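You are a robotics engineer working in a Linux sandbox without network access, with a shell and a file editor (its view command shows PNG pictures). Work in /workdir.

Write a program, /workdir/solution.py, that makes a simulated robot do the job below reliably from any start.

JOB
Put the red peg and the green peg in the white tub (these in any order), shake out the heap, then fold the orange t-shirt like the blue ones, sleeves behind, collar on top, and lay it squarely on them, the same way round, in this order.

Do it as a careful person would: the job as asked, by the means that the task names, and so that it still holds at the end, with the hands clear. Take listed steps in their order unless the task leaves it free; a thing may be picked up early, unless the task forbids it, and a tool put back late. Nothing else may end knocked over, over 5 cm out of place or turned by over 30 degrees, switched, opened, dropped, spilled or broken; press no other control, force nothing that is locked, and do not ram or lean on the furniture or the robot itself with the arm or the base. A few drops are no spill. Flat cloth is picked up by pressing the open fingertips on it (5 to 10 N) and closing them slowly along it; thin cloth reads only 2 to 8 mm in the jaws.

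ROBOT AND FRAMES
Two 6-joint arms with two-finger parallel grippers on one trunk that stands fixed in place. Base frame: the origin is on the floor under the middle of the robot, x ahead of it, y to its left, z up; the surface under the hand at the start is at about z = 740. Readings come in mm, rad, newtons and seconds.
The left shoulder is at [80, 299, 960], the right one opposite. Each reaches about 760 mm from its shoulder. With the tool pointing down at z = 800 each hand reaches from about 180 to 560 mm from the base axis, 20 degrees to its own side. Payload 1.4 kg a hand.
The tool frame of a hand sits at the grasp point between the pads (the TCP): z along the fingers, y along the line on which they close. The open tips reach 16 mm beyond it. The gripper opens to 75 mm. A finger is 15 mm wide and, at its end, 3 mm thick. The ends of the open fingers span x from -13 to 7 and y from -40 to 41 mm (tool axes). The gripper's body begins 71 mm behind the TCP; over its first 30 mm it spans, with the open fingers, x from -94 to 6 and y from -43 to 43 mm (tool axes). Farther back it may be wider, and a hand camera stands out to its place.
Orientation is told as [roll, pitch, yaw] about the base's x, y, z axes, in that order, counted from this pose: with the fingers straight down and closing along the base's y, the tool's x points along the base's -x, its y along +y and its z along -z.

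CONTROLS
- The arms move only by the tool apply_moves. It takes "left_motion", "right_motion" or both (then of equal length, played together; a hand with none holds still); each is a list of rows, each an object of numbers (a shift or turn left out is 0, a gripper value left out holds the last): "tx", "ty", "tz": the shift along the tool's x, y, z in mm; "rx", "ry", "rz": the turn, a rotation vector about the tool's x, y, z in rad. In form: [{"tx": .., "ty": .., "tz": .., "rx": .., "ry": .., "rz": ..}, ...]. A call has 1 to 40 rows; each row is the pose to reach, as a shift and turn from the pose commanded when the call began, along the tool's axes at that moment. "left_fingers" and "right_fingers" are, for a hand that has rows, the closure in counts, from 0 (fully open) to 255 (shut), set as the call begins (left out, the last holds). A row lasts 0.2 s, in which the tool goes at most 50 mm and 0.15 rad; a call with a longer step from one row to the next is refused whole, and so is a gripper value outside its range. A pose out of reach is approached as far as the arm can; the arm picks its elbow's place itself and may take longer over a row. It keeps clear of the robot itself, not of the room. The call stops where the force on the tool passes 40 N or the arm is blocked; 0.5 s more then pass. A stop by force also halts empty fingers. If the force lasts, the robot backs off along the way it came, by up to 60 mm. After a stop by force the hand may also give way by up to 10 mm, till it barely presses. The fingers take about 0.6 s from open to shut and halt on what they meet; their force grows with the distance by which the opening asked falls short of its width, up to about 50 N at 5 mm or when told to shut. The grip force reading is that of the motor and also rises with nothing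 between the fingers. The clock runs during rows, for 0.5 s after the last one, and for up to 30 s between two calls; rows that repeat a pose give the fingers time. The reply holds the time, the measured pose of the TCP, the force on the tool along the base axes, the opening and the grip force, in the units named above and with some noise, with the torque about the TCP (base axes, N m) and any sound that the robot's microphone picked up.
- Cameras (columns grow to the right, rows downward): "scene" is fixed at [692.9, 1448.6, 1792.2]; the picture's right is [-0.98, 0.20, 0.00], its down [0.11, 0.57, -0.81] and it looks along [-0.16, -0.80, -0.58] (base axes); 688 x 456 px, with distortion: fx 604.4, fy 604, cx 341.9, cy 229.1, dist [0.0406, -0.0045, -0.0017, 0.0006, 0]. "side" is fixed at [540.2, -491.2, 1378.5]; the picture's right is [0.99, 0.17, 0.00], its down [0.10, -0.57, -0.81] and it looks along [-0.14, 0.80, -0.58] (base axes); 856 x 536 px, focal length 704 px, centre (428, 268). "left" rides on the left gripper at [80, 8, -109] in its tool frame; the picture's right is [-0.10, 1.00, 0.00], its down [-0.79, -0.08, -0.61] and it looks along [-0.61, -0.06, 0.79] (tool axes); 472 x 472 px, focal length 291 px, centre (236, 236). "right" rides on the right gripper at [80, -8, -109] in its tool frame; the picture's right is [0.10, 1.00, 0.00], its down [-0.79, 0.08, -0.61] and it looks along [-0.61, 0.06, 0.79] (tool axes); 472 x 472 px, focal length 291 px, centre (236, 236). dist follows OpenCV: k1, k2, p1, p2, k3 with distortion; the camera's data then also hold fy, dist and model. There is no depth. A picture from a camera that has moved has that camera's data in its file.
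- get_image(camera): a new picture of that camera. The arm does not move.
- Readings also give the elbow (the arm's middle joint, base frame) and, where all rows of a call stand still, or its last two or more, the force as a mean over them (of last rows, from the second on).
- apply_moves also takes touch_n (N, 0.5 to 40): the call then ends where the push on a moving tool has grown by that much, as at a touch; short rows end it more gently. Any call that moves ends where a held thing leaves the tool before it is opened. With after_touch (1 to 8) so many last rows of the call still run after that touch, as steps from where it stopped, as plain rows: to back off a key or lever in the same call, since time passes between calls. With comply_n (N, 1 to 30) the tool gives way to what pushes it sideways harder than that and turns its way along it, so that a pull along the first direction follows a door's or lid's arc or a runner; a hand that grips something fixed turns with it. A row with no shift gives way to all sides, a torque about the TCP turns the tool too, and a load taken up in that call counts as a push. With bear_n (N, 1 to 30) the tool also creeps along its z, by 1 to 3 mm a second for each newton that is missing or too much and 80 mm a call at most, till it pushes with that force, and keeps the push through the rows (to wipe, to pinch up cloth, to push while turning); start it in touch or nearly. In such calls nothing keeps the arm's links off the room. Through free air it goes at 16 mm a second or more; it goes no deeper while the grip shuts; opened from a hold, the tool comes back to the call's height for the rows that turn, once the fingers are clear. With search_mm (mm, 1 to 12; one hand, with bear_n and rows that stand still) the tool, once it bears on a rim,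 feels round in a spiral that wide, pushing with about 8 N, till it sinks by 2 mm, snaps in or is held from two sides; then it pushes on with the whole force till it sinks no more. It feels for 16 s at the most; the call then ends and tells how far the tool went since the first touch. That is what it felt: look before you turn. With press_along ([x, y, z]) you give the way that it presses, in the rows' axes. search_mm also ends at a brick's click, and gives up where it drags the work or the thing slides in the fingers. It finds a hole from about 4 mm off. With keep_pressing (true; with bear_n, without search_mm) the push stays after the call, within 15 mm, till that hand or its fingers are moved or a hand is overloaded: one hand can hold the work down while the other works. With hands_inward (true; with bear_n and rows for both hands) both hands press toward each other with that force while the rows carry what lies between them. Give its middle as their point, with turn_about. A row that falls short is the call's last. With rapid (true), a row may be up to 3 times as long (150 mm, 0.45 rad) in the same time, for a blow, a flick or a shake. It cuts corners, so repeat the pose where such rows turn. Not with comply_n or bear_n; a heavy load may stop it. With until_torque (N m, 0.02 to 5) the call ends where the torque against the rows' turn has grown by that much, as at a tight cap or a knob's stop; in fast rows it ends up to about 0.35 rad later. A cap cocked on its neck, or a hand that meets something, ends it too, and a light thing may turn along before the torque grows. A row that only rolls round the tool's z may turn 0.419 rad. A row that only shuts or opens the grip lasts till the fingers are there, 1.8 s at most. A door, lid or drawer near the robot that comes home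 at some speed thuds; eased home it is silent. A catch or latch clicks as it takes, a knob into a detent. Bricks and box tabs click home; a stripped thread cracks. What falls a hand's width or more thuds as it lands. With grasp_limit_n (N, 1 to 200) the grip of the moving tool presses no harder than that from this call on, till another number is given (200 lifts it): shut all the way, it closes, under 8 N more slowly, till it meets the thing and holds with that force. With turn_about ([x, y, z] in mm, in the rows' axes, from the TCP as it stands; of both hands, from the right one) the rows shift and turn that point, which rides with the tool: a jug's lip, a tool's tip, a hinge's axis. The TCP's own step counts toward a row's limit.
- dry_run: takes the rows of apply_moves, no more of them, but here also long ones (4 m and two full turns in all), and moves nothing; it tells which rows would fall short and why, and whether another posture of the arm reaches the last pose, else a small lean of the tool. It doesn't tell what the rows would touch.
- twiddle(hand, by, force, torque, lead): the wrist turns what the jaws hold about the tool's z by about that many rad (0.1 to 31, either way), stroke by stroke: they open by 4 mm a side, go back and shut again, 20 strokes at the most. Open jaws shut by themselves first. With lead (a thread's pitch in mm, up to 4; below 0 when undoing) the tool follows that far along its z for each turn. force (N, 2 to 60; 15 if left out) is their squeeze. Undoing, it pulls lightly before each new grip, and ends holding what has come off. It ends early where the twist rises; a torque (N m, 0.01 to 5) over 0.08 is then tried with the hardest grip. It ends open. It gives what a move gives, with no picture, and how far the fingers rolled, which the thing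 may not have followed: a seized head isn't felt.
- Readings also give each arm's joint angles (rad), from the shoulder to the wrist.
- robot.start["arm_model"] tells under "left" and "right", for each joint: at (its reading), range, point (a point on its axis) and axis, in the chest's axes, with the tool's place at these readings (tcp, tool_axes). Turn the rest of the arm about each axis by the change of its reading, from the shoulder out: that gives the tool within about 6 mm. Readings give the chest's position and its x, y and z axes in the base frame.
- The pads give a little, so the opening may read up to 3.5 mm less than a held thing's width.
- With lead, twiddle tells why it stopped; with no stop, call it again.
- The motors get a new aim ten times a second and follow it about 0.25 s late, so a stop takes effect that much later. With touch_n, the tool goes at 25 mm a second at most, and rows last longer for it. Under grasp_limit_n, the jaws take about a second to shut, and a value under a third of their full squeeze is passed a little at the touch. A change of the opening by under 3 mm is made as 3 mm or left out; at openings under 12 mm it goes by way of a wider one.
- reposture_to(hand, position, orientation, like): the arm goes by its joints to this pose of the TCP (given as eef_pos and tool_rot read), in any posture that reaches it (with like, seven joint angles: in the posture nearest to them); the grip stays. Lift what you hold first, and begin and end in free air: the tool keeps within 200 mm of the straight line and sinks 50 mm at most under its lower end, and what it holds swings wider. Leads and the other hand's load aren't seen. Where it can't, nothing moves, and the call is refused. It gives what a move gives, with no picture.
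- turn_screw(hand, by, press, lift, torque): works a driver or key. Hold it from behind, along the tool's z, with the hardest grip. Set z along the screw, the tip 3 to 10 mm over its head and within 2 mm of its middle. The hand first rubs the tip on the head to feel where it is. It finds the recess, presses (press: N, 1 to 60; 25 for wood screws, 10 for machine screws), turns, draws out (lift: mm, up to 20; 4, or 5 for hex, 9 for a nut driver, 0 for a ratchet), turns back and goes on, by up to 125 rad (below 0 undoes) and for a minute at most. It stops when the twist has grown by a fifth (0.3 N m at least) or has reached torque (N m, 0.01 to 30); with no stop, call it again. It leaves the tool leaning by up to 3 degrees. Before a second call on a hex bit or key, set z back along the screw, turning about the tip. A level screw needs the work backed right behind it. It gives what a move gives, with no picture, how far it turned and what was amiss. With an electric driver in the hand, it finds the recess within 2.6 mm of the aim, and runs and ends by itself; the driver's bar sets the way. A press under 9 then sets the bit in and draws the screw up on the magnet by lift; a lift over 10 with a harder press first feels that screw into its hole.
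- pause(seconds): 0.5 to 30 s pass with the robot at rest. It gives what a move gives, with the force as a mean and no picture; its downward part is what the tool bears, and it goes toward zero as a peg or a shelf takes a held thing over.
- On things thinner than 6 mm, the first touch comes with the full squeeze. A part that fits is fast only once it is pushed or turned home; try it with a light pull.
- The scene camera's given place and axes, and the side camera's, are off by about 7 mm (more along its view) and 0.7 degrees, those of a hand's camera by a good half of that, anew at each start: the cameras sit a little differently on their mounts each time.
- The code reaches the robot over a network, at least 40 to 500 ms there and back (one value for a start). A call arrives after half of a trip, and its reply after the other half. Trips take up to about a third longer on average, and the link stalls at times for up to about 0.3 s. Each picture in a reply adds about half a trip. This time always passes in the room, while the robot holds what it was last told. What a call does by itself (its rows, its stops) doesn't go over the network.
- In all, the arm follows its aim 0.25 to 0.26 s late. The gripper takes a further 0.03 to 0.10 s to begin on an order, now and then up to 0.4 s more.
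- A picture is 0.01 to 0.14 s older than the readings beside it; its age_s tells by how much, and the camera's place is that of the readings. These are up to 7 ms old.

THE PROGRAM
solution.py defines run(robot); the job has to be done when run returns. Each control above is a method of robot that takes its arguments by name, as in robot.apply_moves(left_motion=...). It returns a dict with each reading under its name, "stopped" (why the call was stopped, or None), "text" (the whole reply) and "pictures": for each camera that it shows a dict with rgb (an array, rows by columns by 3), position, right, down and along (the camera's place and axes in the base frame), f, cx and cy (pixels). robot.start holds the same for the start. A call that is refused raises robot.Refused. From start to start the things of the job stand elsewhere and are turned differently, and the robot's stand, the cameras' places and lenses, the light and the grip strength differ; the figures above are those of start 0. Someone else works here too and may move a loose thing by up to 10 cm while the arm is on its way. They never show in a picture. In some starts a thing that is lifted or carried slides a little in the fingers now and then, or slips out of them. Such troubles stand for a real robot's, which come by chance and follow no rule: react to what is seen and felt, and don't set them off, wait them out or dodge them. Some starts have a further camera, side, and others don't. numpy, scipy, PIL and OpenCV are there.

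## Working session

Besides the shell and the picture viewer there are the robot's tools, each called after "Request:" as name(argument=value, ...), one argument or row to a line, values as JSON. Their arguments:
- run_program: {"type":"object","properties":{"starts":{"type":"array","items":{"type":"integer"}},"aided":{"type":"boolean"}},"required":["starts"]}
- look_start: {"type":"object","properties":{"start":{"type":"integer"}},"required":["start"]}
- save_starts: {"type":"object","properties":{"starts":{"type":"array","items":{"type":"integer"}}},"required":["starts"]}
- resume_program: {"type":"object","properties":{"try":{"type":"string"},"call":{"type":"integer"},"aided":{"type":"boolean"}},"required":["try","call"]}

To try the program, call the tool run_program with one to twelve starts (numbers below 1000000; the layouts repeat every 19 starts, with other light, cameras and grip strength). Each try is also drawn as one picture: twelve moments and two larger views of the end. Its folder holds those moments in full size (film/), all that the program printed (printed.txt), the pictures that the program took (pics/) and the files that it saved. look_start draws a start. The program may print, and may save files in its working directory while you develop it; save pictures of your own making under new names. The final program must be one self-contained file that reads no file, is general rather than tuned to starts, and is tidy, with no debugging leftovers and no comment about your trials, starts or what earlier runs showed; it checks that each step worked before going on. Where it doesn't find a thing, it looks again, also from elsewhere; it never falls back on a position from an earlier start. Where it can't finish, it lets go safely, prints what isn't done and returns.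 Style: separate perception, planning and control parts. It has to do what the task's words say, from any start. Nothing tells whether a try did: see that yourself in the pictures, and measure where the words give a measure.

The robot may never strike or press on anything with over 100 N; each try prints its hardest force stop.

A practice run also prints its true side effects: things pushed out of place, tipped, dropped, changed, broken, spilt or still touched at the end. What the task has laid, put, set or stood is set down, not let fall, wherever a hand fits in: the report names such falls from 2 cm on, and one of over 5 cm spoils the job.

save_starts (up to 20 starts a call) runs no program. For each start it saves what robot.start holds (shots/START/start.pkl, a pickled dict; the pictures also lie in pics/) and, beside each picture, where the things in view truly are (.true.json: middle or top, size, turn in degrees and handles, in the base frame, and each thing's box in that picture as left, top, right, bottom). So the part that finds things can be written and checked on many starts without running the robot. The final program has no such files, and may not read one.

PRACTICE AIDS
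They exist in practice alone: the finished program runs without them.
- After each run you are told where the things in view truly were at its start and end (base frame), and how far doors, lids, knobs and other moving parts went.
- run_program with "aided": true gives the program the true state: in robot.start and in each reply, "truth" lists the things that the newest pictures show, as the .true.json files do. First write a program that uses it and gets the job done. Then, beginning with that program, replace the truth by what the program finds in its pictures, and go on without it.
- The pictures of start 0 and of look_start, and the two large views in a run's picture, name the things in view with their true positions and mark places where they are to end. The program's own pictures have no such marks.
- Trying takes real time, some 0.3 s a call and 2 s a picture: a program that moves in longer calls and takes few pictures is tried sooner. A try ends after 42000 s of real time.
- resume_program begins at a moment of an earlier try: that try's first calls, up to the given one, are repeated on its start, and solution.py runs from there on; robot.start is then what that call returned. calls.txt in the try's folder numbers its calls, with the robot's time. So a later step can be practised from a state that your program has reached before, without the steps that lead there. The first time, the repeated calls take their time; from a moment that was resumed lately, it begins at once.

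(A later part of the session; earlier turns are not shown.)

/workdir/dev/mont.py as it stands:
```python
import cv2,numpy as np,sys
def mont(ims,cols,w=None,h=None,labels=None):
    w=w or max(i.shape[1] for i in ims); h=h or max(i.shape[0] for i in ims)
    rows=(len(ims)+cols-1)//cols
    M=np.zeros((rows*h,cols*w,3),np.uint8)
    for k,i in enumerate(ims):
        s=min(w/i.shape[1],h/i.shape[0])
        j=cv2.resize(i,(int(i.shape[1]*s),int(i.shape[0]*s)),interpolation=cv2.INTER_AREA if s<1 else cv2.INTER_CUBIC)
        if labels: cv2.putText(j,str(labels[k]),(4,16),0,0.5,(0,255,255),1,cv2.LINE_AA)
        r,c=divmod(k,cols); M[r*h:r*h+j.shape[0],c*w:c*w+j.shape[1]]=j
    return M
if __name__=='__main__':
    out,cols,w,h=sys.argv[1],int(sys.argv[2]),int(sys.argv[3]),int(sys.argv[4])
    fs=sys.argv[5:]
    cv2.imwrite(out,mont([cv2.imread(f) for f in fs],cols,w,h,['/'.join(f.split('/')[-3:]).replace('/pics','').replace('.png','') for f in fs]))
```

View /workdir/runs/003_start7/film.png

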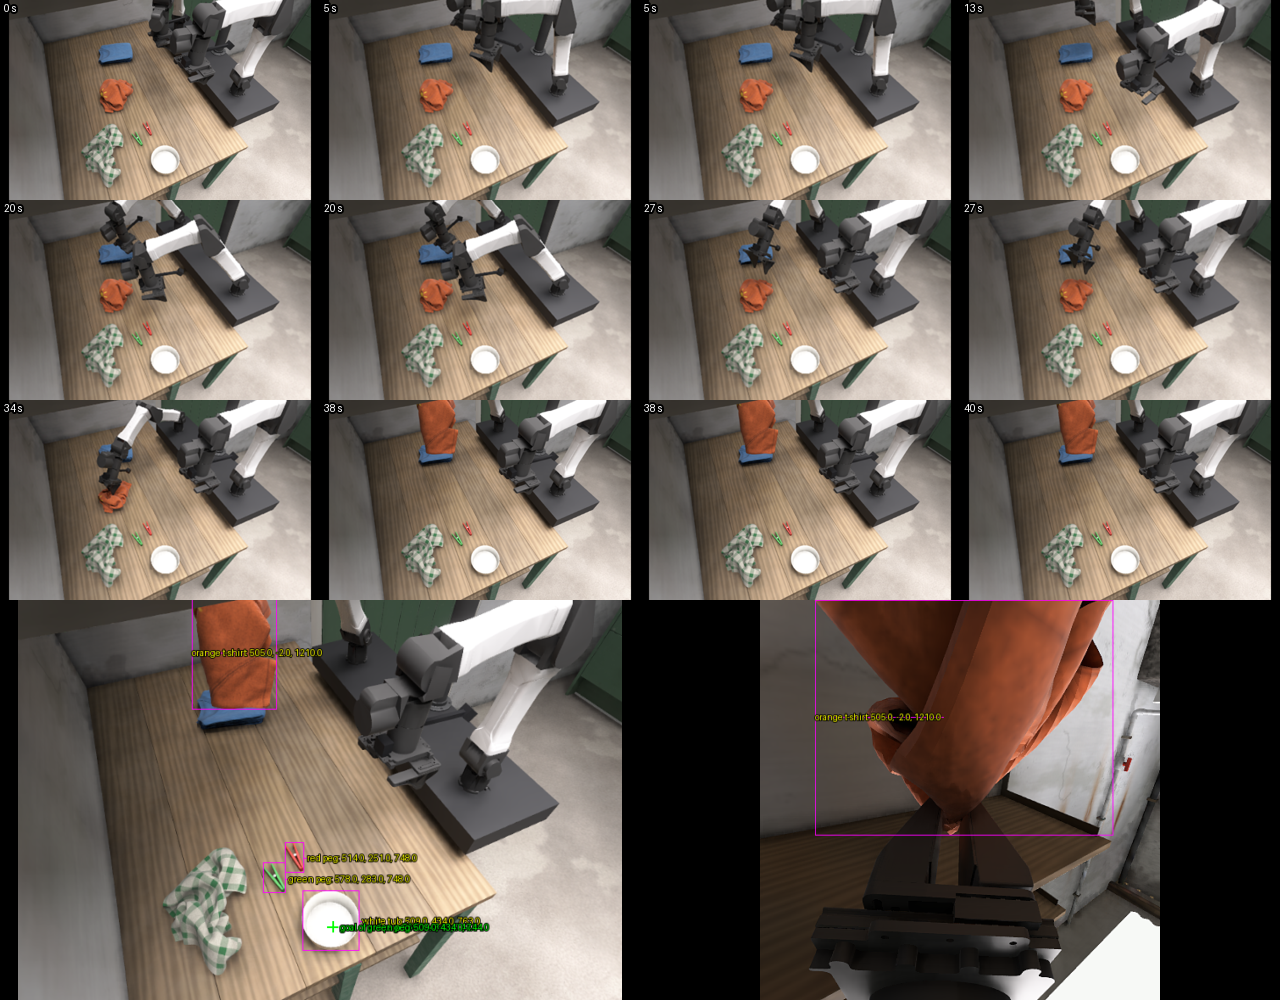

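```bash
cd /workdir; python3 dev/mont.py view/a.png 6 330 330 runs/003_start7/pics/0{02,05,09,13,16,20,23}_left.png runs/003_start7/pics/0{03,07,10,14,17,21,24,28}_right.png runs/003_start7/pics/03*.png; for m in numba torch sklearn skimage matplotlib jax; do python3 -c "import $m; print('$m ok')" 2>/dev/null; done
```

```text
(no output)
```

View /workdir/view/a.png

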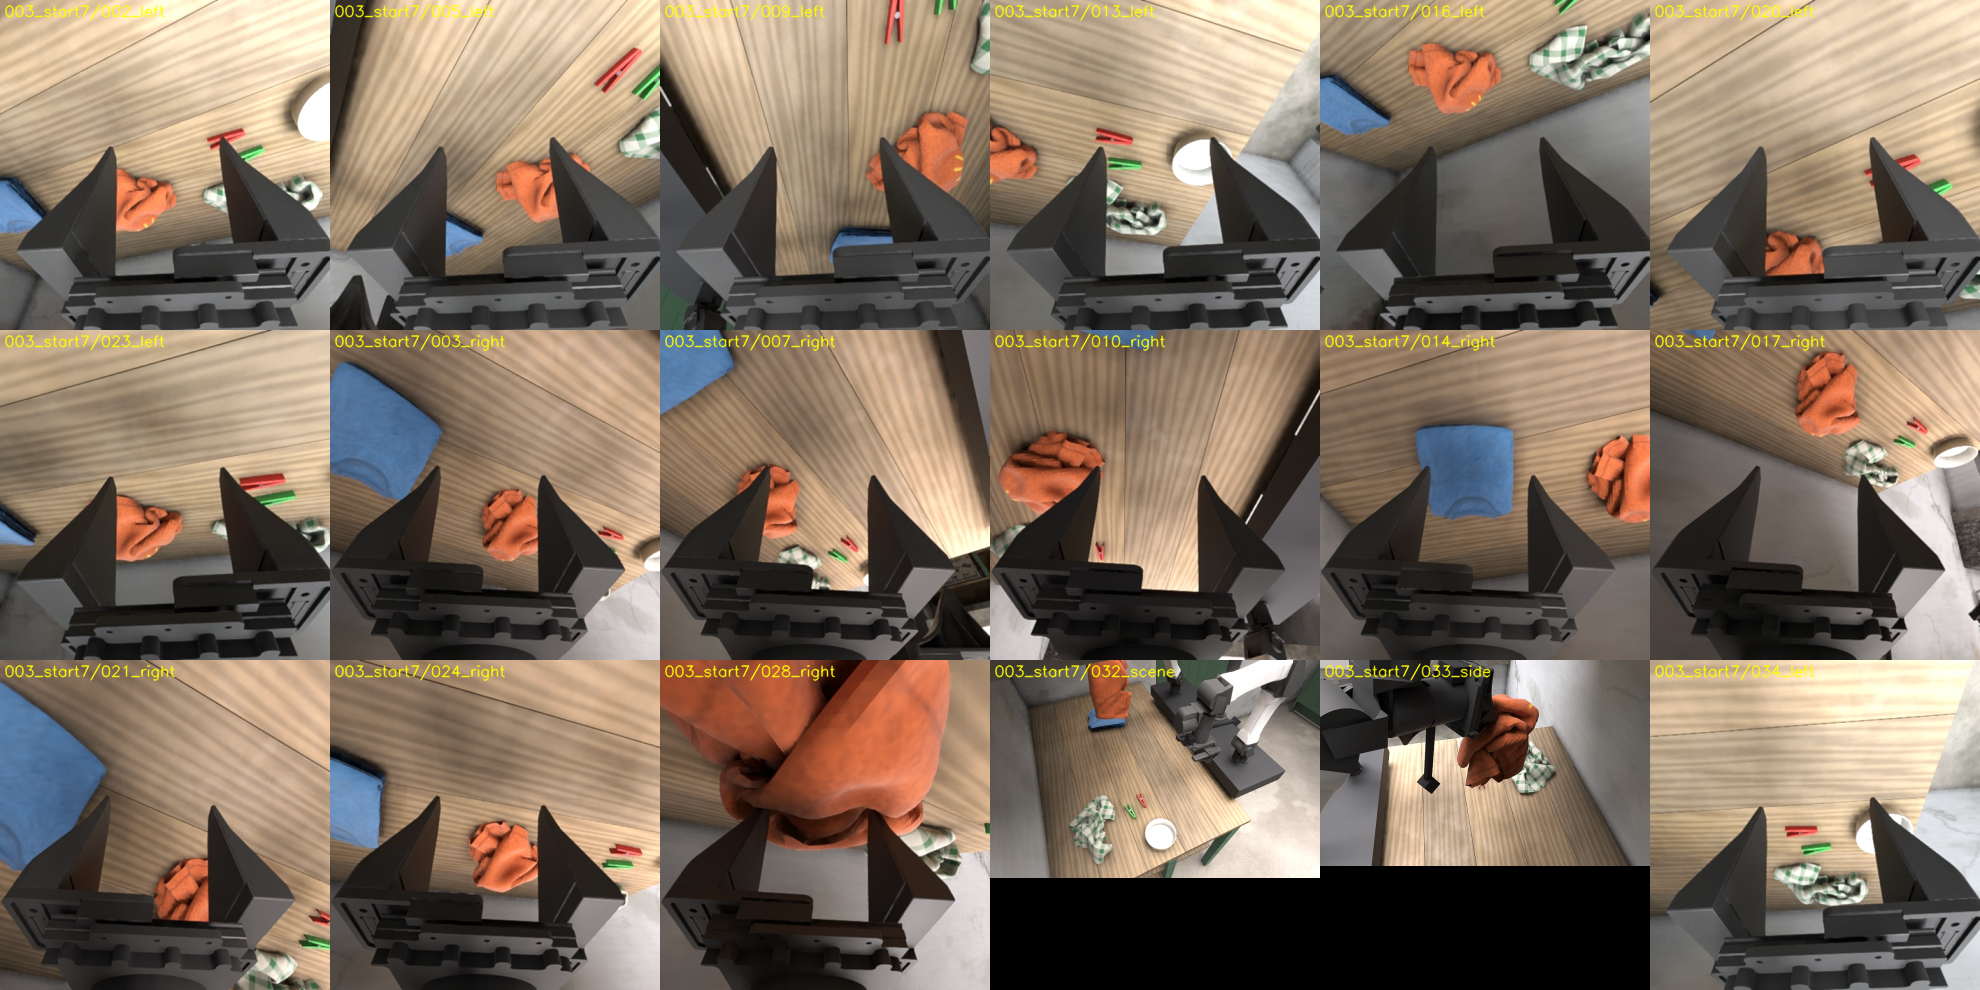

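Request:
run_program(
  starts=[0,1,2,3,4,5,6,8,9,10,11,12],
  aided=true,
)

```text
start 0: the program ran to its end; ended at 42 s after 40 calls; force stops 0; side effects: child tee is still touched; picture: runs/004_start0/film.png
truly, at the start (base frame, mm): red peg middle [489.0, 261.0, 748.0], turned -97.0 degrees; peg tub top [537.0, 406.0, 744.0], turned -81.0 degrees; green peg middle [546.0, 273.0, 748.0], turned -96.0 degrees; orange t-shirt middle [582.0, -11.0, 767.0], its own corners (two of the hem, then the upper outer ends) [[598.0, -42.0, 745.0], [603.0, -15.0, 741.0], [671.0, 49.0, 741.0], [486.0, -34.0, 742.0]], the middle of its top edge [570.0, 34.0, 743.0], 22% lying open; white tub middle [537.0, 406.0, 763.0], turned -81.0 degrees
truly, at the end (base frame, mm): red peg middle [489.0, 261.0, 748.0], turned -97.0 degrees; peg tub top [537.0, 406.0, 744.0], turned -81.0 degrees; green peg middle [546.0, 273.0, 748.0], turned -96.0 degrees; orange t-shirt middle [586.0, -7.0, 761.0], its own corners (two of the hem, then the upper outer ends) [[600.0, -39.0, 743.0], [604.0, -14.0, 741.0], [671.0, 50.0, 741.0], [486.0, -34.0, 743.0]], the middle of its top edge [572.0, 34.0, 741.0], 22% lying open; checked towel middle [737.0, 301.0, 765.0], its own corners [[777.0, 392.0, 741.0], [727.0, 292.0, 741.0], [696.0, 199.0, 741.0], [822.0, 328.0, 741.0]], 23% lying open; white tub middle [537.0, 406.0, 763.0], turned -81.0 degrees; folded blue t-shirt middle [508.0, -384.0, 771.0], turned -63.0 degrees; folded blue t-shirt middle [521.0, -389.0, 750.0], turned -66.0 degrees
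.0
    right [ 341. -173. 1128.] err [-8.9 -2.9 -2.4] [-0.012  0.024 -0.016] F [-3.0, -2.3, -5.0] w 74.9 0.1
CALL 20 get_image real 0.9 clock None None ['left']
CALL 21 get_image real 1.0 clock None None ['right']
CALL 22 apply_moves real 1.6 clock 22.9 None []
    left [ 334.  169. 1129.] err [ 4.2 -1.  -0.8] [ 0.004 -0.005 -0.022] F [3.4, -1.9, 3.9] w 74.9 0.1
    right [ 332. -166. 1130.] err [ 2.4  3.5 -0.5] [-0.01  -0.004  0.022] F [3.0, 2.2, 3.5] w 74.9 0.1
CALL 23 get_image real 1.5 clock None None ['left']
CALL 24 get_image real 0.9 clock None None ['right']
CALL 25 apply_moves real 2.6 clock 26.9 None []
    left [ 328.  200. 1130.] err [-1.9 -0.5  0.1] [-0.015  0.01   0.017] F [3.4, -2.4, 6.0] w 74.9 0.0
    right [ 329. -200. 1131.] err [-1.2 -0.1  0.8] [ 0.018  0.009 -0.013] F [4.4, 0.6, 5.3] w 74.9 0.1
CALL 26 get_image real 0.9 clock None None ['left']
CALL 27 get_image real 1.1 clock None None ['right']
CALL 28 apply_moves real 1.9 clock 30.3 None []
    left [333. 150. 905.] err [3.2 0.2 4.9] [ 0.004 -0.024 -0.012] F [-0.6, -0.8, 1.9] w 74.9 0.0
    right [ 335. -150.  905.] err [5.3 0.  4.6] [ 0.    -0.025  0.015] F [-0.9, 1.0, 2.1] w 74.9 0.0
CALL 29 get_image real 1.3 clock None None ['left']
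CALL 30 get_image real 1.0 clock None None ['right']
CALL 31 apply_moves real 1.9 clock 33.2 None []
    left [426. 271. 856.] err [-3.5  0.9 -3.5] [0.003 0.007 0.01 ] F [-5.2, -1.0, -1.4] w 74.9 0.1
    right [ 424. -272.  857.] err [-6.1 -1.7 -3.1] [-0.009  0.005 -0.014] F [-6.8, 0.2, 0.5] w 74.9 0.1
CALL 32 get_image real 0.9 clock None None ['left']
CALL 33 get_image real 0.9 clock None None ['right']
CALL 34 get_image real 1.3 clock None None ['scene']
CALL 35 apply_moves real 1.7 clock 36.4 None []
    left [ 332.  203. 1002.] err [ 2.4  2.7 -7.8] [0.002 0.021 0.004] F [0.0, -0.7, -2.3] w 74.9 0.1
    right [ 333. -204. 1002.] err [ 3.4 -4.5 -7.6] [-0.004  0.019 -0.012] F [-3.1, -2.1, -4.0] w 74.9 0.1
CALL 36 get_image real 0.8 clock None None ['left']
CALL 37 get_image real 0.8 clock None None ['right']
T1 1798955984.448597
CALL 38 apply_moves real 1.9 clock 39.7 None []
    left [ 281.  297. 1005.] err [ 0.8 -2.6  5. ] [-0.    -0.01  -0.008] F [3.3, -1.7, 2.8] w 74.9 0.2
    right [537. -37. 913.] err [-3.3  3.1 12.9] [ 0.011 -0.005  0.006] F [-9.8, -5.2, -1.1] w 74.9 0.1
CALL 39 apply_moves real 70.1 clock 42.3 None []
    right [587.  -6. 796.] err [ 4.8  4.9 10.7] [ 0.017 -0.031  0.008] F [-7.8, -4.8, 1.5] w 74.9 0.1
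T2 1798956056.473857

start 1: the program ran to its end; ended at 32 s after 40 calls; force stops 0; side effects: child tee is still touched; picture: runs/004_start1/film.png
truly, at the start (base frame, mm): red peg middle [465.0, 284.0, 748.0], turned -111.0 degrees; peg tub top [515.0, 426.0, 744.0], turned -75.0 degrees; green peg middle [572.0, 292.0, 748.0], turned -123.0 degrees; orange t-shirt middle [598.0, -9.0, 769.0], its own corners (two of the hem, then the upper outer ends) [[635.0, -25.0, 741.0], [584.0, -28.0, 741.0], [483.0, -28.0, 741.0], [639.0, 50.0, 741.0]], the middle of its top edge [576.0, -17.0, 789.0], 20% lying open; white tub middle [515.0, 426.0, 763.0], turned -75.0 degrees
truly, at the end (base frame, mm): red peg middle [465.0, 284.0, 748.0], turned -111.0 degrees; peg tub top [515.0, 426.0, 744.0], turned -75.0 degrees; green peg middle [572.0, 292.0, 748.0], turned -123.0 degrees; orange t-shirt middle [603.0, -6.0, 763.0], its own corners (two of the hem, then the upper outer ends) [[635.0, -24.0, 741.0], [583.0, -28.0, 741.0], [483.0, -29.0, 744.0], [639.0, 50.0, 741.0]], the middle of its top edge [578.0, -25.0, 780.0], 21% lying open; checked towel middle [737.0, 301.0, 765.0], its own corners [[777.0, 392.0, 741.0], [727.0, 292.0, 741.0], [696.0, 199.0, 741.0], [822.0, 328.0, 741.0]], 23% lying open; white tub middle [515.0, 426.0, 763.0], turned -75.0 degrees; folded blue t-shirt middle [500.0, -391.0, 771.0], turned -112.0 degrees; folded blue t-shirt middle [505.0, -398.0, 750.0], turned -115.0 degrees
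ight [ 348. -172. 1131.] err [-2.1 -2.3  1.2] [-0.01  -0.01  -0.003] F [1.0, -0.5, 0.8] w 75.0 0.0
CALL 20 get_image real 0.6 clock None None ['left']
CALL 21 get_image real 0.8 clock None None ['right']
CALL 22 apply_moves real 1.8 clock 19.5 None []
    left [ 333.  167. 1129.] err [ 2.7 -2.9 -0.7] [ 0.003  0.002 -0.031] F [4.2, -1.4, 4.5] w 75.0 0.1
    right [ 331. -167. 1128.] err [ 1.1  3.2 -2.1] [-0.007  0.004  0.021] F [3.7, 1.5, 4.8] w 75.0 0.0
CALL 23 get_image real 0.7 clock None None ['left']
CALL 24 get_image real 0.6 clock None None ['right']
CALL 25 apply_moves real 1.1 clock 21.0 None []
    left [ 329.  178. 1128.] err [ -1.  -22.3  -1.5] [-0.545  0.311  0.824] F [2.7, -0.9, 2.9] w 75.0 0.1
    right [ 328. -178. 1127.] err [-1.8 22.4 -2.8] [ 0.543  0.319 -0.83 ] F [-1.1, -0.9, -3.1] w 75.0 0.0
CALL 26 get_image real 1.2 clock None None ['left']
CALL 27 get_image real 0.8 clock None None ['right']
CALL 28 apply_moves real 1.5 clock 23.2 None []
    left [330. 152. 904.] err [0.4 1.6 4.1] [ 0.001 -0.002 -0.017] F [1.1, 1.3, 1.3] w 75.0 0.1
    right [ 334. -153.  905.] err [ 4.2 -3.   4.6] [-0.006 -0.013  0.021] F [-2.9, -3.2, 0.2] w 75.0 0.1
CALL 29 get_image real 0.7 clock None None ['left']
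CALL 30 get_image real 0.6 clock None None ['right']
CALL 31 apply_moves real 1.4 clock 25.1 None []
    left [428. 270. 859.] err [-2.3  0.3 -1.3] [ 0.012 -0.01   0.005] F [-6.2, 0.7, 0.8] w 75.0 0.1
    right [ 426. -270.  859.] err [-3.8 -0.2 -0.8] [-0.009 -0.007 -0.009] F [-6.5, -0.7, -0.8] w 75.0 0.0
CALL 32 get_image real 0.7 clock None None ['left']
CALL 33 get_image real 0.7 clock None None ['right']
CALL 34 get_image real 1.0 clock None None ['scene']
CALL 35 apply_moves real 1.3 clock 27.2 None []
    left [ 333.  203. 1003.] err [ 3.1  3.  -6.8] [0.004 0.019 0.014] F [-2.4, 1.1, -2.4] w 75.0 0.0
    right [ 334. -204. 1004.] err [ 4.4 -3.5 -6.3] [-0.008  0.023 -0.014] F [-0.7, -0.1, -1.5] w 75.0 0.1
CALL 36 get_image real 0.6 clock None None ['left']
CALL 37 get_image real 0.6 clock None None ['right']
T1 1798956012.2412329
CALL 38 apply_moves real 1.7 clock 29.5 None []
    left [ 281.  299. 1005.] err [ 0.7 -1.   5.1] [-0.004 -0.002 -0.009] F [0.0, -1.4, 0.1] w 75.0 0.1
    right [535. -37. 911.] err [-5.   3.2 11.2] [ 0.014 -0.006  0.007] F [-8.5, -4.4, -0.8] w 75.0 0.0
CALL 39 apply_moves real 49.3 clock 31.9 None []
    right [601.  -3. 793.] err [2.9 6.1 8.1] [ 0.012 -0.016  0.006] F [-9.0, -4.9, 1.6] w 75.0 0.0
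T2 1798956063.2218297

start 2: the program ran to its end; ended at 51 s after 40 calls; force stops 0; side effects: child tee is still touched; picture: runs/004_start2/film.png
truly, at the start (base frame, mm): red peg middle [479.0, 268.0, 748.0], turned -103.0 degrees; peg tub top [539.0, 408.0, 744.0], turned -84.0 degrees; green peg middle [537.0, 265.0, 748.0], turned -89.0 degrees; orange t-shirt middle [572.0, -11.0, 769.0], its own corners (two of the hem, then the upper outer ends) [[535.0, 5.0, 741.0], [586.0, 8.0, 741.0], [687.0, 8.0, 741.0], [531.0, -70.0, 741.0]], the middle of its top edge [594.0, -3.0, 789.0], 20% lying open; white tub middle [539.0, 408.0, 763.0], turned -84.0 degrees; folded blue t-shirt middle [464.0, -398.0, 771.0], turned -60.0 degrees
truly, at the end (base frame, mm): red peg middle [479.0, 268.0, 748.0], turned -103.0 degrees; peg tub top [539.0, 408.0, 744.0], turned -84.0 degrees; green peg middle [537.0, 265.0, 748.0], turned -89.0 degrees; orange t-shirt middle [578.0, -7.0, 762.0], its own corners (two of the hem, then the upper outer ends) [[535.0, 5.0, 741.0], [587.0, 8.0, 741.0], [693.0, 3.0, 742.0], [531.0, -70.0, 741.0]], the middle of its top edge [602.0, 6.0, 777.0], 20% lying open; checked towel middle [737.0, 301.0, 765.0], its own corners [[777.0, 392.0, 741.0], [727.0, 292.0, 741.0], [696.0, 199.0, 741.0], [822.0, 328.0, 741.0]], 23% lying open; white tub middle [539.0, 408.0, 763.0], turned -84.0 degrees; folded blue t-shirt middle [464.0, -398.0, 771.0], turned -60.0 degrees; folded blue t-shirt middle [476.0, -403.0, 750.0], turned -62.0 degrees
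0.0
    right [ 346. -173. 1129.] err [-4.1 -3.3 -1.3] [-0.018  0.009 -0.024] F [-2.3, -1.7, -4.3] w 75.1 0.1
CALL 20 get_image real 1.5 clock None None ['left']
CALL 21 get_image real 1.0 clock None None ['right']
CALL 22 apply_moves real 1.9 clock 27.9 None []
    left [ 336.  167. 1131.] err [ 5.8 -3.3  0.6] [ 0.004 -0.008 -0.022] F [3.1, -1.3, 4.0] w 75.1 0.1
    right [ 334. -166. 1130.] err [ 3.7  3.6 -0.3] [-0.003 -0.003  0.032] F [3.2, 1.3, 3.6] w 75.1 0.1
CALL 23 get_image real 0.9 clock None None ['left']
CALL 24 get_image real 0.9 clock None None ['right']
CALL 25 apply_moves real 2.6 clock 32.5 None []
    left [ 325.  200. 1129.] err [-4.7  0.1 -1. ] [-0.02   0.019  0.013] F [3.1, -1.2, 4.1] w 75.1 0.1
    right [ 327. -200. 1130.] err [-3.1  0.1 -0.5] [ 0.018  0.011 -0.015] F [3.0, 0.1, 4.5] w 75.1 0.0
CALL 26 get_image real 1.3 clock None None ['left']
CALL 27 get_image real 1.0 clock None None ['right']
CALL 28 apply_moves real 2.3 clock 36.5 None []
    left [333. 150. 906.] err [3.4 0.4 6.5] [ 0.009 -0.023 -0.016] F [-0.3, -0.6, 2.3] w 75.1 0.1
    right [ 335. -152.  905.] err [ 5.1 -1.5  5.3] [-0.007 -0.024  0.012] F [1.2, 0.9, 2.6] w 75.1 0.1
CALL 29 get_image real 0.9 clock None None ['left']
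CALL 30 get_image real 1.0 clock None None ['right']
CALL 31 apply_moves real 2.0 clock 39.9 None []
    left [427. 272. 855.] err [-2.8  2.1 -4.8] [0.007 0.    0.012] F [-9.2, 2.0, -0.1] w 75.1 0.0
    right [ 426. -271.  858.] err [-4.3 -0.9 -1.6] [-0.002 -0.002 -0.008] F [-4.9, 0.0, -0.3] w 75.1 0.0
CALL 32 get_image real 1.0 clock None None ['left']
CALL 33 get_image real 1.0 clock None None ['right']
CALL 34 get_image real 1.2 clock None None ['scene']
CALL 35 apply_moves real 2.2 clock 44.0 None []
    left [ 332.  203. 1004.] err [ 1.9  3.2 -5.6] [0.001 0.022 0.009] F [-0.8, 2.1, -2.0] w 75.1 0.0
    right [ 334. -201. 1002.] err [ 4.  -0.7 -7.7] [-0.005  0.026 -0.012] F [2.7, -0.5, -1.2] w 75.1 0.0
CALL 36 get_image real 1.1 clock None None ['left']
CALL 37 get_image real 1.2 clock None None ['right']
T1 1798956031.5159597
CALL 38 apply_moves real 2.3 clock 47.8 None []
    left [ 281.  298. 1005.] err [ 1.3 -2.1  4.6] [-0.005 -0.005 -0.011] F [5.4, -1.6, 2.4] w 75.1 0.0
    right [535. -41. 912.] err [-4.7 -1.4 11.7] [ 0.005 -0.001 -0.001] F [-9.8, -7.1, -0.9] w 75.1 0.2
CALL 39 apply_moves real 57.9 clock 50.6 None []
    right [580.  -5. 794.] err [8.  5.8 9. ] [ 0.021 -0.03   0.013] F [-6.7, -4.9, 2.5] w 75.1 0.0
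T2 1798956091.716854

start 3: the program ran to its end; ended at 35 s after 40 calls; force stops 0; side effects: child tee is still touched; picture: runs/004_start3/film.png
truly, at the start (base frame, mm): red peg middle [504.0, 269.0, 748.0], turned -95.0 degrees; peg tub top [525.0, 423.0, 744.0], turned -68.0 degrees; green peg middle [572.0, 278.0, 748.0], turned -69.0 degrees; orange t-shirt middle [572.0, -1.0, 770.0], its own corners (two of the hem, then the upper outer ends) [[580.0, -72.0, 742.0], [574.0, -17.0, 741.0], [674.0, 35.0, 741.0], [497.0, -61.0, 741.0]], the middle of its top edge [599.0, 84.0, 745.0], 20% lying open; white tub middle [525.0, 423.0, 763.0], turned -68.0 degrees
truly, at the end (base frame, mm): red peg middle [504.0, 269.0, 748.0], turned -95.0 degrees; peg tub top [525.0, 423.0, 744.0], turned -68.0 degrees; green peg middle [572.0, 278.0, 748.0], turned -69.0 degrees; orange t-shirt middle [579.0, 2.0, 762.0], its own corners (two of the hem, then the upper outer ends) [[580.0, -71.0, 742.0], [577.0, -16.0, 741.0], [679.0, 34.0, 741.0], [497.0, -61.0, 741.0]], the middle of its top edge [605.0, 89.0, 744.0], 21% lying open; checked towel middle [737.0, 301.0, 765.0], its own corners [[777.0, 392.0, 741.0], [727.0, 292.0, 741.0], [696.0, 199.0, 741.0], [822.0, 328.0, 741.0]], 23% lying open; white tub middle [525.0, 423.0, 763.0], turned -68.0 degrees; folded blue t-shirt middle [485.0, -407.0, 771.0], turned -73.0 degrees; folded blue t-shirt middle [499.0, -407.0, 750.0], turned -76.0 degrees

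    right [ 349. -173. 1132.] err [-0.8 -2.8  2.1] [-0.006 -0.006 -0.013] F [0.4, -0.7, 0.2] w 74.9 0.1
CALL 20 get_image real 0.9 clock None None ['left']
CALL 21 get_image real 0.9 clock None None ['right']
CALL 22 apply_moves real 1.7 clock 19.0 None []
    left [ 334.  168. 1128.] err [ 4.  -1.6 -2.5] [ 0.012  0.001 -0.025] F [3.2, -0.7, 1.8] w 74.9 0.1
    right [ 332. -168. 1128.] err [ 2.   1.7 -1.6] [-0.009  0.005  0.016] F [3.1, 2.2, 5.1] w 74.9 0.0
CALL 23 get_image real 0.8 clock None None ['left']
CALL 24 get_image real 0.9 clock None None ['right']
CALL 25 apply_moves real 2.6 clock 22.5 None []
    left [ 328.  200. 1131.] err [-2.3  0.3  0.6] [-0.019  0.012  0.022] F [2.4, -1.1, 3.2] w 74.9 0.1
    right [ 328. -200. 1130.] err [-1.8  0.   0.4] [ 0.017  0.006 -0.018] F [3.1, 1.4, 3.9] w 74.9 0.0
CALL 26 get_image real 1.2 clock None None ['left']
CALL 27 get_image real 1.0 clock None None ['right']
CALL 28 apply_moves real 1.8 clock 25.3 None []
    left [334. 150. 906.] err [3.7 0.3 5.7] [ 0.013 -0.02  -0.021] F [-2.0, -0.3, 2.0] w 74.9 0.1
    right [ 334. -152.  907.] err [ 4.4 -1.5  7.3] [-0.012 -0.026  0.019] F [2.8, 2.7, 3.2] w 74.9 0.1
CALL 29 get_image real 0.7 clock None None ['left']
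CALL 30 get_image real 0.8 clock None None ['right']
CALL 31 apply_moves real 1.7 clock 27.6 None []
    left [427. 274. 856.] err [-3.2  3.8 -3.8] [-0.002 -0.005  0.011] F [-6.5, -0.3, -0.1] w 74.9 0.2
    right [ 426. -272.  855.] err [-4.4 -2.2 -5.1] [ 0.002  0.002 -0.014] F [-4.4, 0.0, -0.9] w 74.9 0.0
CALL 32 get_image real 1.1 clock None None ['left']
CALL 33 get_image real 0.8 clock None None ['right']
CALL 34 get_image real 1.1 clock None None ['scene']
CALL 35 apply_moves real 2.0 clock 30.0 None []
    left [ 332.  200. 1004.] err [ 2.5 -0.2 -6.2] [-0.001  0.023  0.009] F [3.9, -0.7, -0.3] w 74.9 0.0
    right [ 335. -200. 1004.] err [ 4.8 -0.5 -5.7] [-0.003  0.021 -0.009] F [0.5, 0.9, -0.8] w 74.9 0.1
CALL 36 get_image real 0.6 clock None None ['left']
CALL 37 get_image real 0.7 clock None None ['right']
T1 1798955987.444841
CALL 38 apply_moves real 2.2 clock 32.7 None []
    left [ 280.  298. 1004.] err [ 0.4 -2.2  3.7] [ 0.     0.    -0.012] F [4.3, -1.4, 2.5] w 74.9 0.0
    right [533. -38. 907.] err [-7.2  2.3  6.6] [0.007 0.002 0.007] F [-4.8, -4.0, 0.0] w 74.9 0.1
CALL 39 apply_moves real 67.8 clock 35.1 None []
    right [581.   3. 795.] err [ 9.1  3.9 10.1] [ 0.021 -0.035  0.012] F [-7.5, -4.2, 1.3] w 74.9 0.0
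T2 1798956057.4598289

start 4: the program ran to its end; ended at 37 s after 40 calls; force stops 0; side effects: child tee is still touched; picture: runs/004_start4/film.png
truly, at the start (base frame, mm): red peg middle [479.0, 275.0, 748.0], turned -105.0 degrees; peg tub top [507.0, 416.0, 744.0], turned -59.0 degrees; green peg middle [548.0, 275.0, 748.0], turned -57.0 degrees; orange t-shirt middle [598.0, -9.0, 769.0], its own corners (two of the hem, then the upper outer ends) [[635.0, -25.0, 741.0], [584.0, -28.0, 741.0], [483.0, -28.0, 741.0], [639.0, 50.0, 741.0]], the middle of its top edge [576.0, -17.0, 789.0], 20% lying open; white tub middle [507.0, 416.0, 763.0], turned -59.0 degrees; folded blue t-shirt middle [464.0, -374.0, 771.0], turned -103.0 degrees
truly, at the end (base frame, mm): red peg middle [479.0, 275.0, 748.0], turned -105.0 degrees; peg tub top [507.0, 416.0, 744.0], turned -59.0 degrees; green peg middle [548.0, 275.0, 748.0], turned -57.0 degrees; orange t-shirt middle [603.0, -6.0, 762.0], its own corners (two of the hem, then the upper outer ends) [[635.0, -23.0, 741.0], [584.0, -28.0, 741.0], [483.0, -30.0, 744.0], [639.0, 50.0, 741.0]], the middle of its top edge [578.0, -25.0, 778.0], 20% lying open; checked towel middle [737.0, 301.0, 765.0], its own corners [[777.0, 392.0, 741.0], [727.0, 292.0, 741.0], [696.0, 199.0, 741.0], [822.0, 328.0, 741.0]], 23% lying open; white tub middle [507.0, 416.0, 763.0], turned -59.0 degrees; folded blue t-shirt middle [464.0, -374.0, 771.0], turned -103.0 degrees; folded blue t-shirt middle [472.0, -386.0, 750.0], turned -105.0 degrees
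 right [ 346. -175. 1129.] err [-3.7 -4.8 -1.2] [-0.013 -0.001 -0.017] F [-1.3, -2.0, -1.1] w 75.0 0.1
CALL 20 get_image real 0.7 clock None None ['left']
CALL 21 get_image real 1.0 clock None None ['right']
CALL 22 apply_moves real 1.9 clock 20.1 None []
    left [ 333.  167. 1129.] err [ 3.1 -3.3 -1.4] [ 0.008 -0.002 -0.026] F [4.0, -1.5, 4.1] w 75.0 0.1
    right [ 336. -166. 1130.] err [ 5.6  4.  -0.4] [-0.012 -0.002  0.025] F [3.1, 1.7, 3.5] w 75.0 0.0
CALL 23 get_image real 0.8 clock None None ['left']
CALL 24 get_image real 1.3 clock None None ['right']
CALL 25 apply_moves real 2.5 clock 23.6 None []
    left [ 328.  202. 1131.] err [-2.2  1.5  1.3] [-0.014  0.006  0.014] F [-0.5, 2.1, -0.8] w 75.0 0.1
    right [ 327. -200. 1130.] err [-2.8 -0.1 -0.2] [ 0.016  0.015 -0.012] F [2.3, 1.1, 3.5] w 75.0 0.1
CALL 26 get_image real 0.7 clock None None ['left']
CALL 27 get_image real 0.9 clock None None ['right']
CALL 28 apply_moves real 2.2 clock 26.6 None []
    left [332. 150. 906.] err [ 2.3 -0.1  5.8] [ 0.007 -0.02  -0.014] F [-1.9, -0.2, 1.8] w 75.0 0.1
    right [ 334. -149.  907.] err [4.5 1.1 6.6] [-0.002 -0.025  0.007] F [-0.1, 0.9, 2.4] w 75.0 0.0
CALL 29 get_image real 1.2 clock None None ['left']
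CALL 30 get_image real 0.8 clock None None ['right']
CALL 31 apply_moves real 1.6 clock 28.9 None []
    left [429. 273. 855.] err [-1.   3.3 -5. ] [ 0.    -0.002  0.011] F [-8.0, 0.2, -1.1] w 75.0 0.1
    right [ 427. -273.  854.] err [-3.2 -2.8 -5.8] [-0.003  0.001 -0.007] F [-10.1, 0.4, -0.6] w 75.0 0.0
CALL 32 get_image real 0.8 clock None None ['left']
CALL 33 get_image real 0.7 clock None None ['right']
CALL 34 get_image real 0.9 clock None None ['scene']
CALL 35 apply_moves real 1.5 clock 31.5 None []
    left [ 335.  204. 1008.] err [ 4.8  3.5 -2.3] [0.002 0.026 0.011] F [-2.7, 0.8, -3.9] w 75.0 0.1
    right [ 330. -203. 1002.] err [ 0.4 -2.6 -7.9] [-0.003  0.024 -0.005] F [-1.0, -1.6, -3.9] w 75.0 0.0
CALL 36 get_image real 0.6 clock None None ['left']
CALL 37 get_image real 0.7 clock None None ['right']
T1 1798956016.1840675
CALL 38 apply_moves real 1.8 clock 34.2 None []
    left [ 278.  294. 1000.] err [-2.1 -6.2  0.3] [-0.002  0.004 -0.016] F [5.3, -1.2, 2.9] w 75.0 0.1
    right [539. -39. 914.] err [-1.   1.3 14.3] [ 0.009 -0.005 -0.005] F [-3.9, -3.0, 0.5] w 75.0 0.1
CALL 39 apply_moves real 53.5 clock 36.7 None []
    right [604.  -6. 792.] err [6.3 2.9 6.5] [ 0.006 -0.023  0.011] F [-1.5, -1.8, 0.7] w 75.0 0.1
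T2 1798956071.4967306

start 5: the program ran to its end; ended at 43 s after 40 calls; force stops 0; side effects: child tee is still touched; picture: runs/004_start5/film.png
truly, at the start (base frame, mm): red peg middle [486.0, 298.0, 748.0], turned -76.0 degrees; peg tub top [520.0, 434.0, 744.0], turned -95.0 degrees; green peg middle [558.0, 270.0, 748.0], turned -116.0 degrees; orange t-shirt middle [588.0, -9.0, 767.0], its own corners (two of the hem, then the upper outer ends) [[572.0, 22.0, 745.0], [567.0, -5.0, 741.0], [499.0, -69.0, 741.0], [684.0, 14.0, 742.0]], the middle of its top edge [600.0, -54.0, 743.0], 22% lying open; white tub middle [520.0, 434.0, 763.0], turned -95.0 degrees
truly, at the end (base frame, mm): red peg middle [486.0, 298.0, 748.0], turned -76.0 degrees; peg tub top [520.0, 434.0, 744.0], turned -95.0 degrees; green peg middle [558.0, 270.0, 748.0], turned -116.0 degrees; orange t-shirt middle [591.0, -8.0, 764.0], its own corners (two of the hem, then the upper outer ends) [[572.0, 22.0, 745.0], [567.0, -5.0, 741.0], [499.0, -69.0, 741.0], [684.0, 14.0, 742.0]], the middle of its top edge [600.0, -53.0, 742.0], 22% lying open; checked towel middle [737.0, 301.0, 765.0], its own corners [[777.0, 392.0, 741.0], [727.0, 292.0, 741.0], [696.0, 199.0, 741.0], [822.0, 328.0, 741.0]], 23% lying open; white tub middle [520.0, 434.0, 763.0], turned -95.0 degrees; folded blue t-shirt middle [487.0, -383.0, 771.0], turned -60.0 degrees; folded blue t-shirt middle [499.0, -388.0, 750.0], turned -62.0 degrees
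    right [ 343. -175. 1133.] err [-7.  -4.6  3.3] [-0.009 -0.004 -0.023] F [-3.4, -2.0, -3.8] w 75.1 0.0
CALL 20 get_image real 1.0 clock None None ['left']
CALL 21 get_image real 1.0 clock None None ['right']
CALL 22 apply_moves real 2.1 clock 23.7 None []
    left [ 332.  167. 1128.] err [ 1.9 -2.8 -1.9] [ 0.005  0.002 -0.026] F [3.3, -2.4, 3.6] w 75.1 0.1
    right [ 334. -166. 1129.] err [ 4.1  4.4 -1.3] [-0.008 -0.004  0.021] F [4.4, 0.3, 3.4] w 75.1 0.1
CALL 23 get_image real 1.6 clock None None ['left']
CALL 24 get_image real 1.0 clock None None ['right']
CALL 25 apply_moves real 2.5 clock 27.7 None []
    left [ 329.  200. 1130.] err [-1.  -0.2 -0.1] [-0.016  0.012  0.015] F [3.3, -0.2, 4.2] w 75.1 0.0
    right [ 330. -200. 1131.] err [0.  0.4 1. ] [ 0.02   0.01  -0.014] F [2.5, 1.0, 4.3] w 75.1 0.1
CALL 26 get_image real 0.8 clock None None ['left']
CALL 27 get_image real 1.3 clock None None ['right']
CALL 28 apply_moves real 2.1 clock 31.1 None []
    left [334. 151. 906.] err [4.3 1.  6.3] [ 0.008 -0.025 -0.011] F [-1.0, 0.7, 3.9] w 75.1 0.1
    right [ 332. -152.  907.] err [ 2.1 -1.9  6.6] [-0.004 -0.022  0.016] F [1.0, 1.1, 2.6] w 75.1 0.0
CALL 29 get_image real 1.3 clock None None ['left']
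CALL 30 get_image real 0.9 clock None None ['right']
CALL 31 apply_moves real 2.1 clock 34.1 None []
    left [428. 272. 856.] err [-1.8  1.6 -4.4] [ 0.004 -0.002  0.004] F [-10.3, -1.6, -0.5] w 75.1 0.0
    right [ 428. -273.  855.] err [-2.4 -3.2 -4.7] [-0.009  0.002 -0.014] F [-3.1, -0.7, 1.0] w 75.1 0.0
CALL 32 get_image real 0.9 clock None None ['left']
CALL 33 get_image real 1.0 clock None None ['right']
CALL 34 get_image real 1.2 clock None None ['scene']
CALL 35 apply_moves real 1.5 clock 37.2 None []
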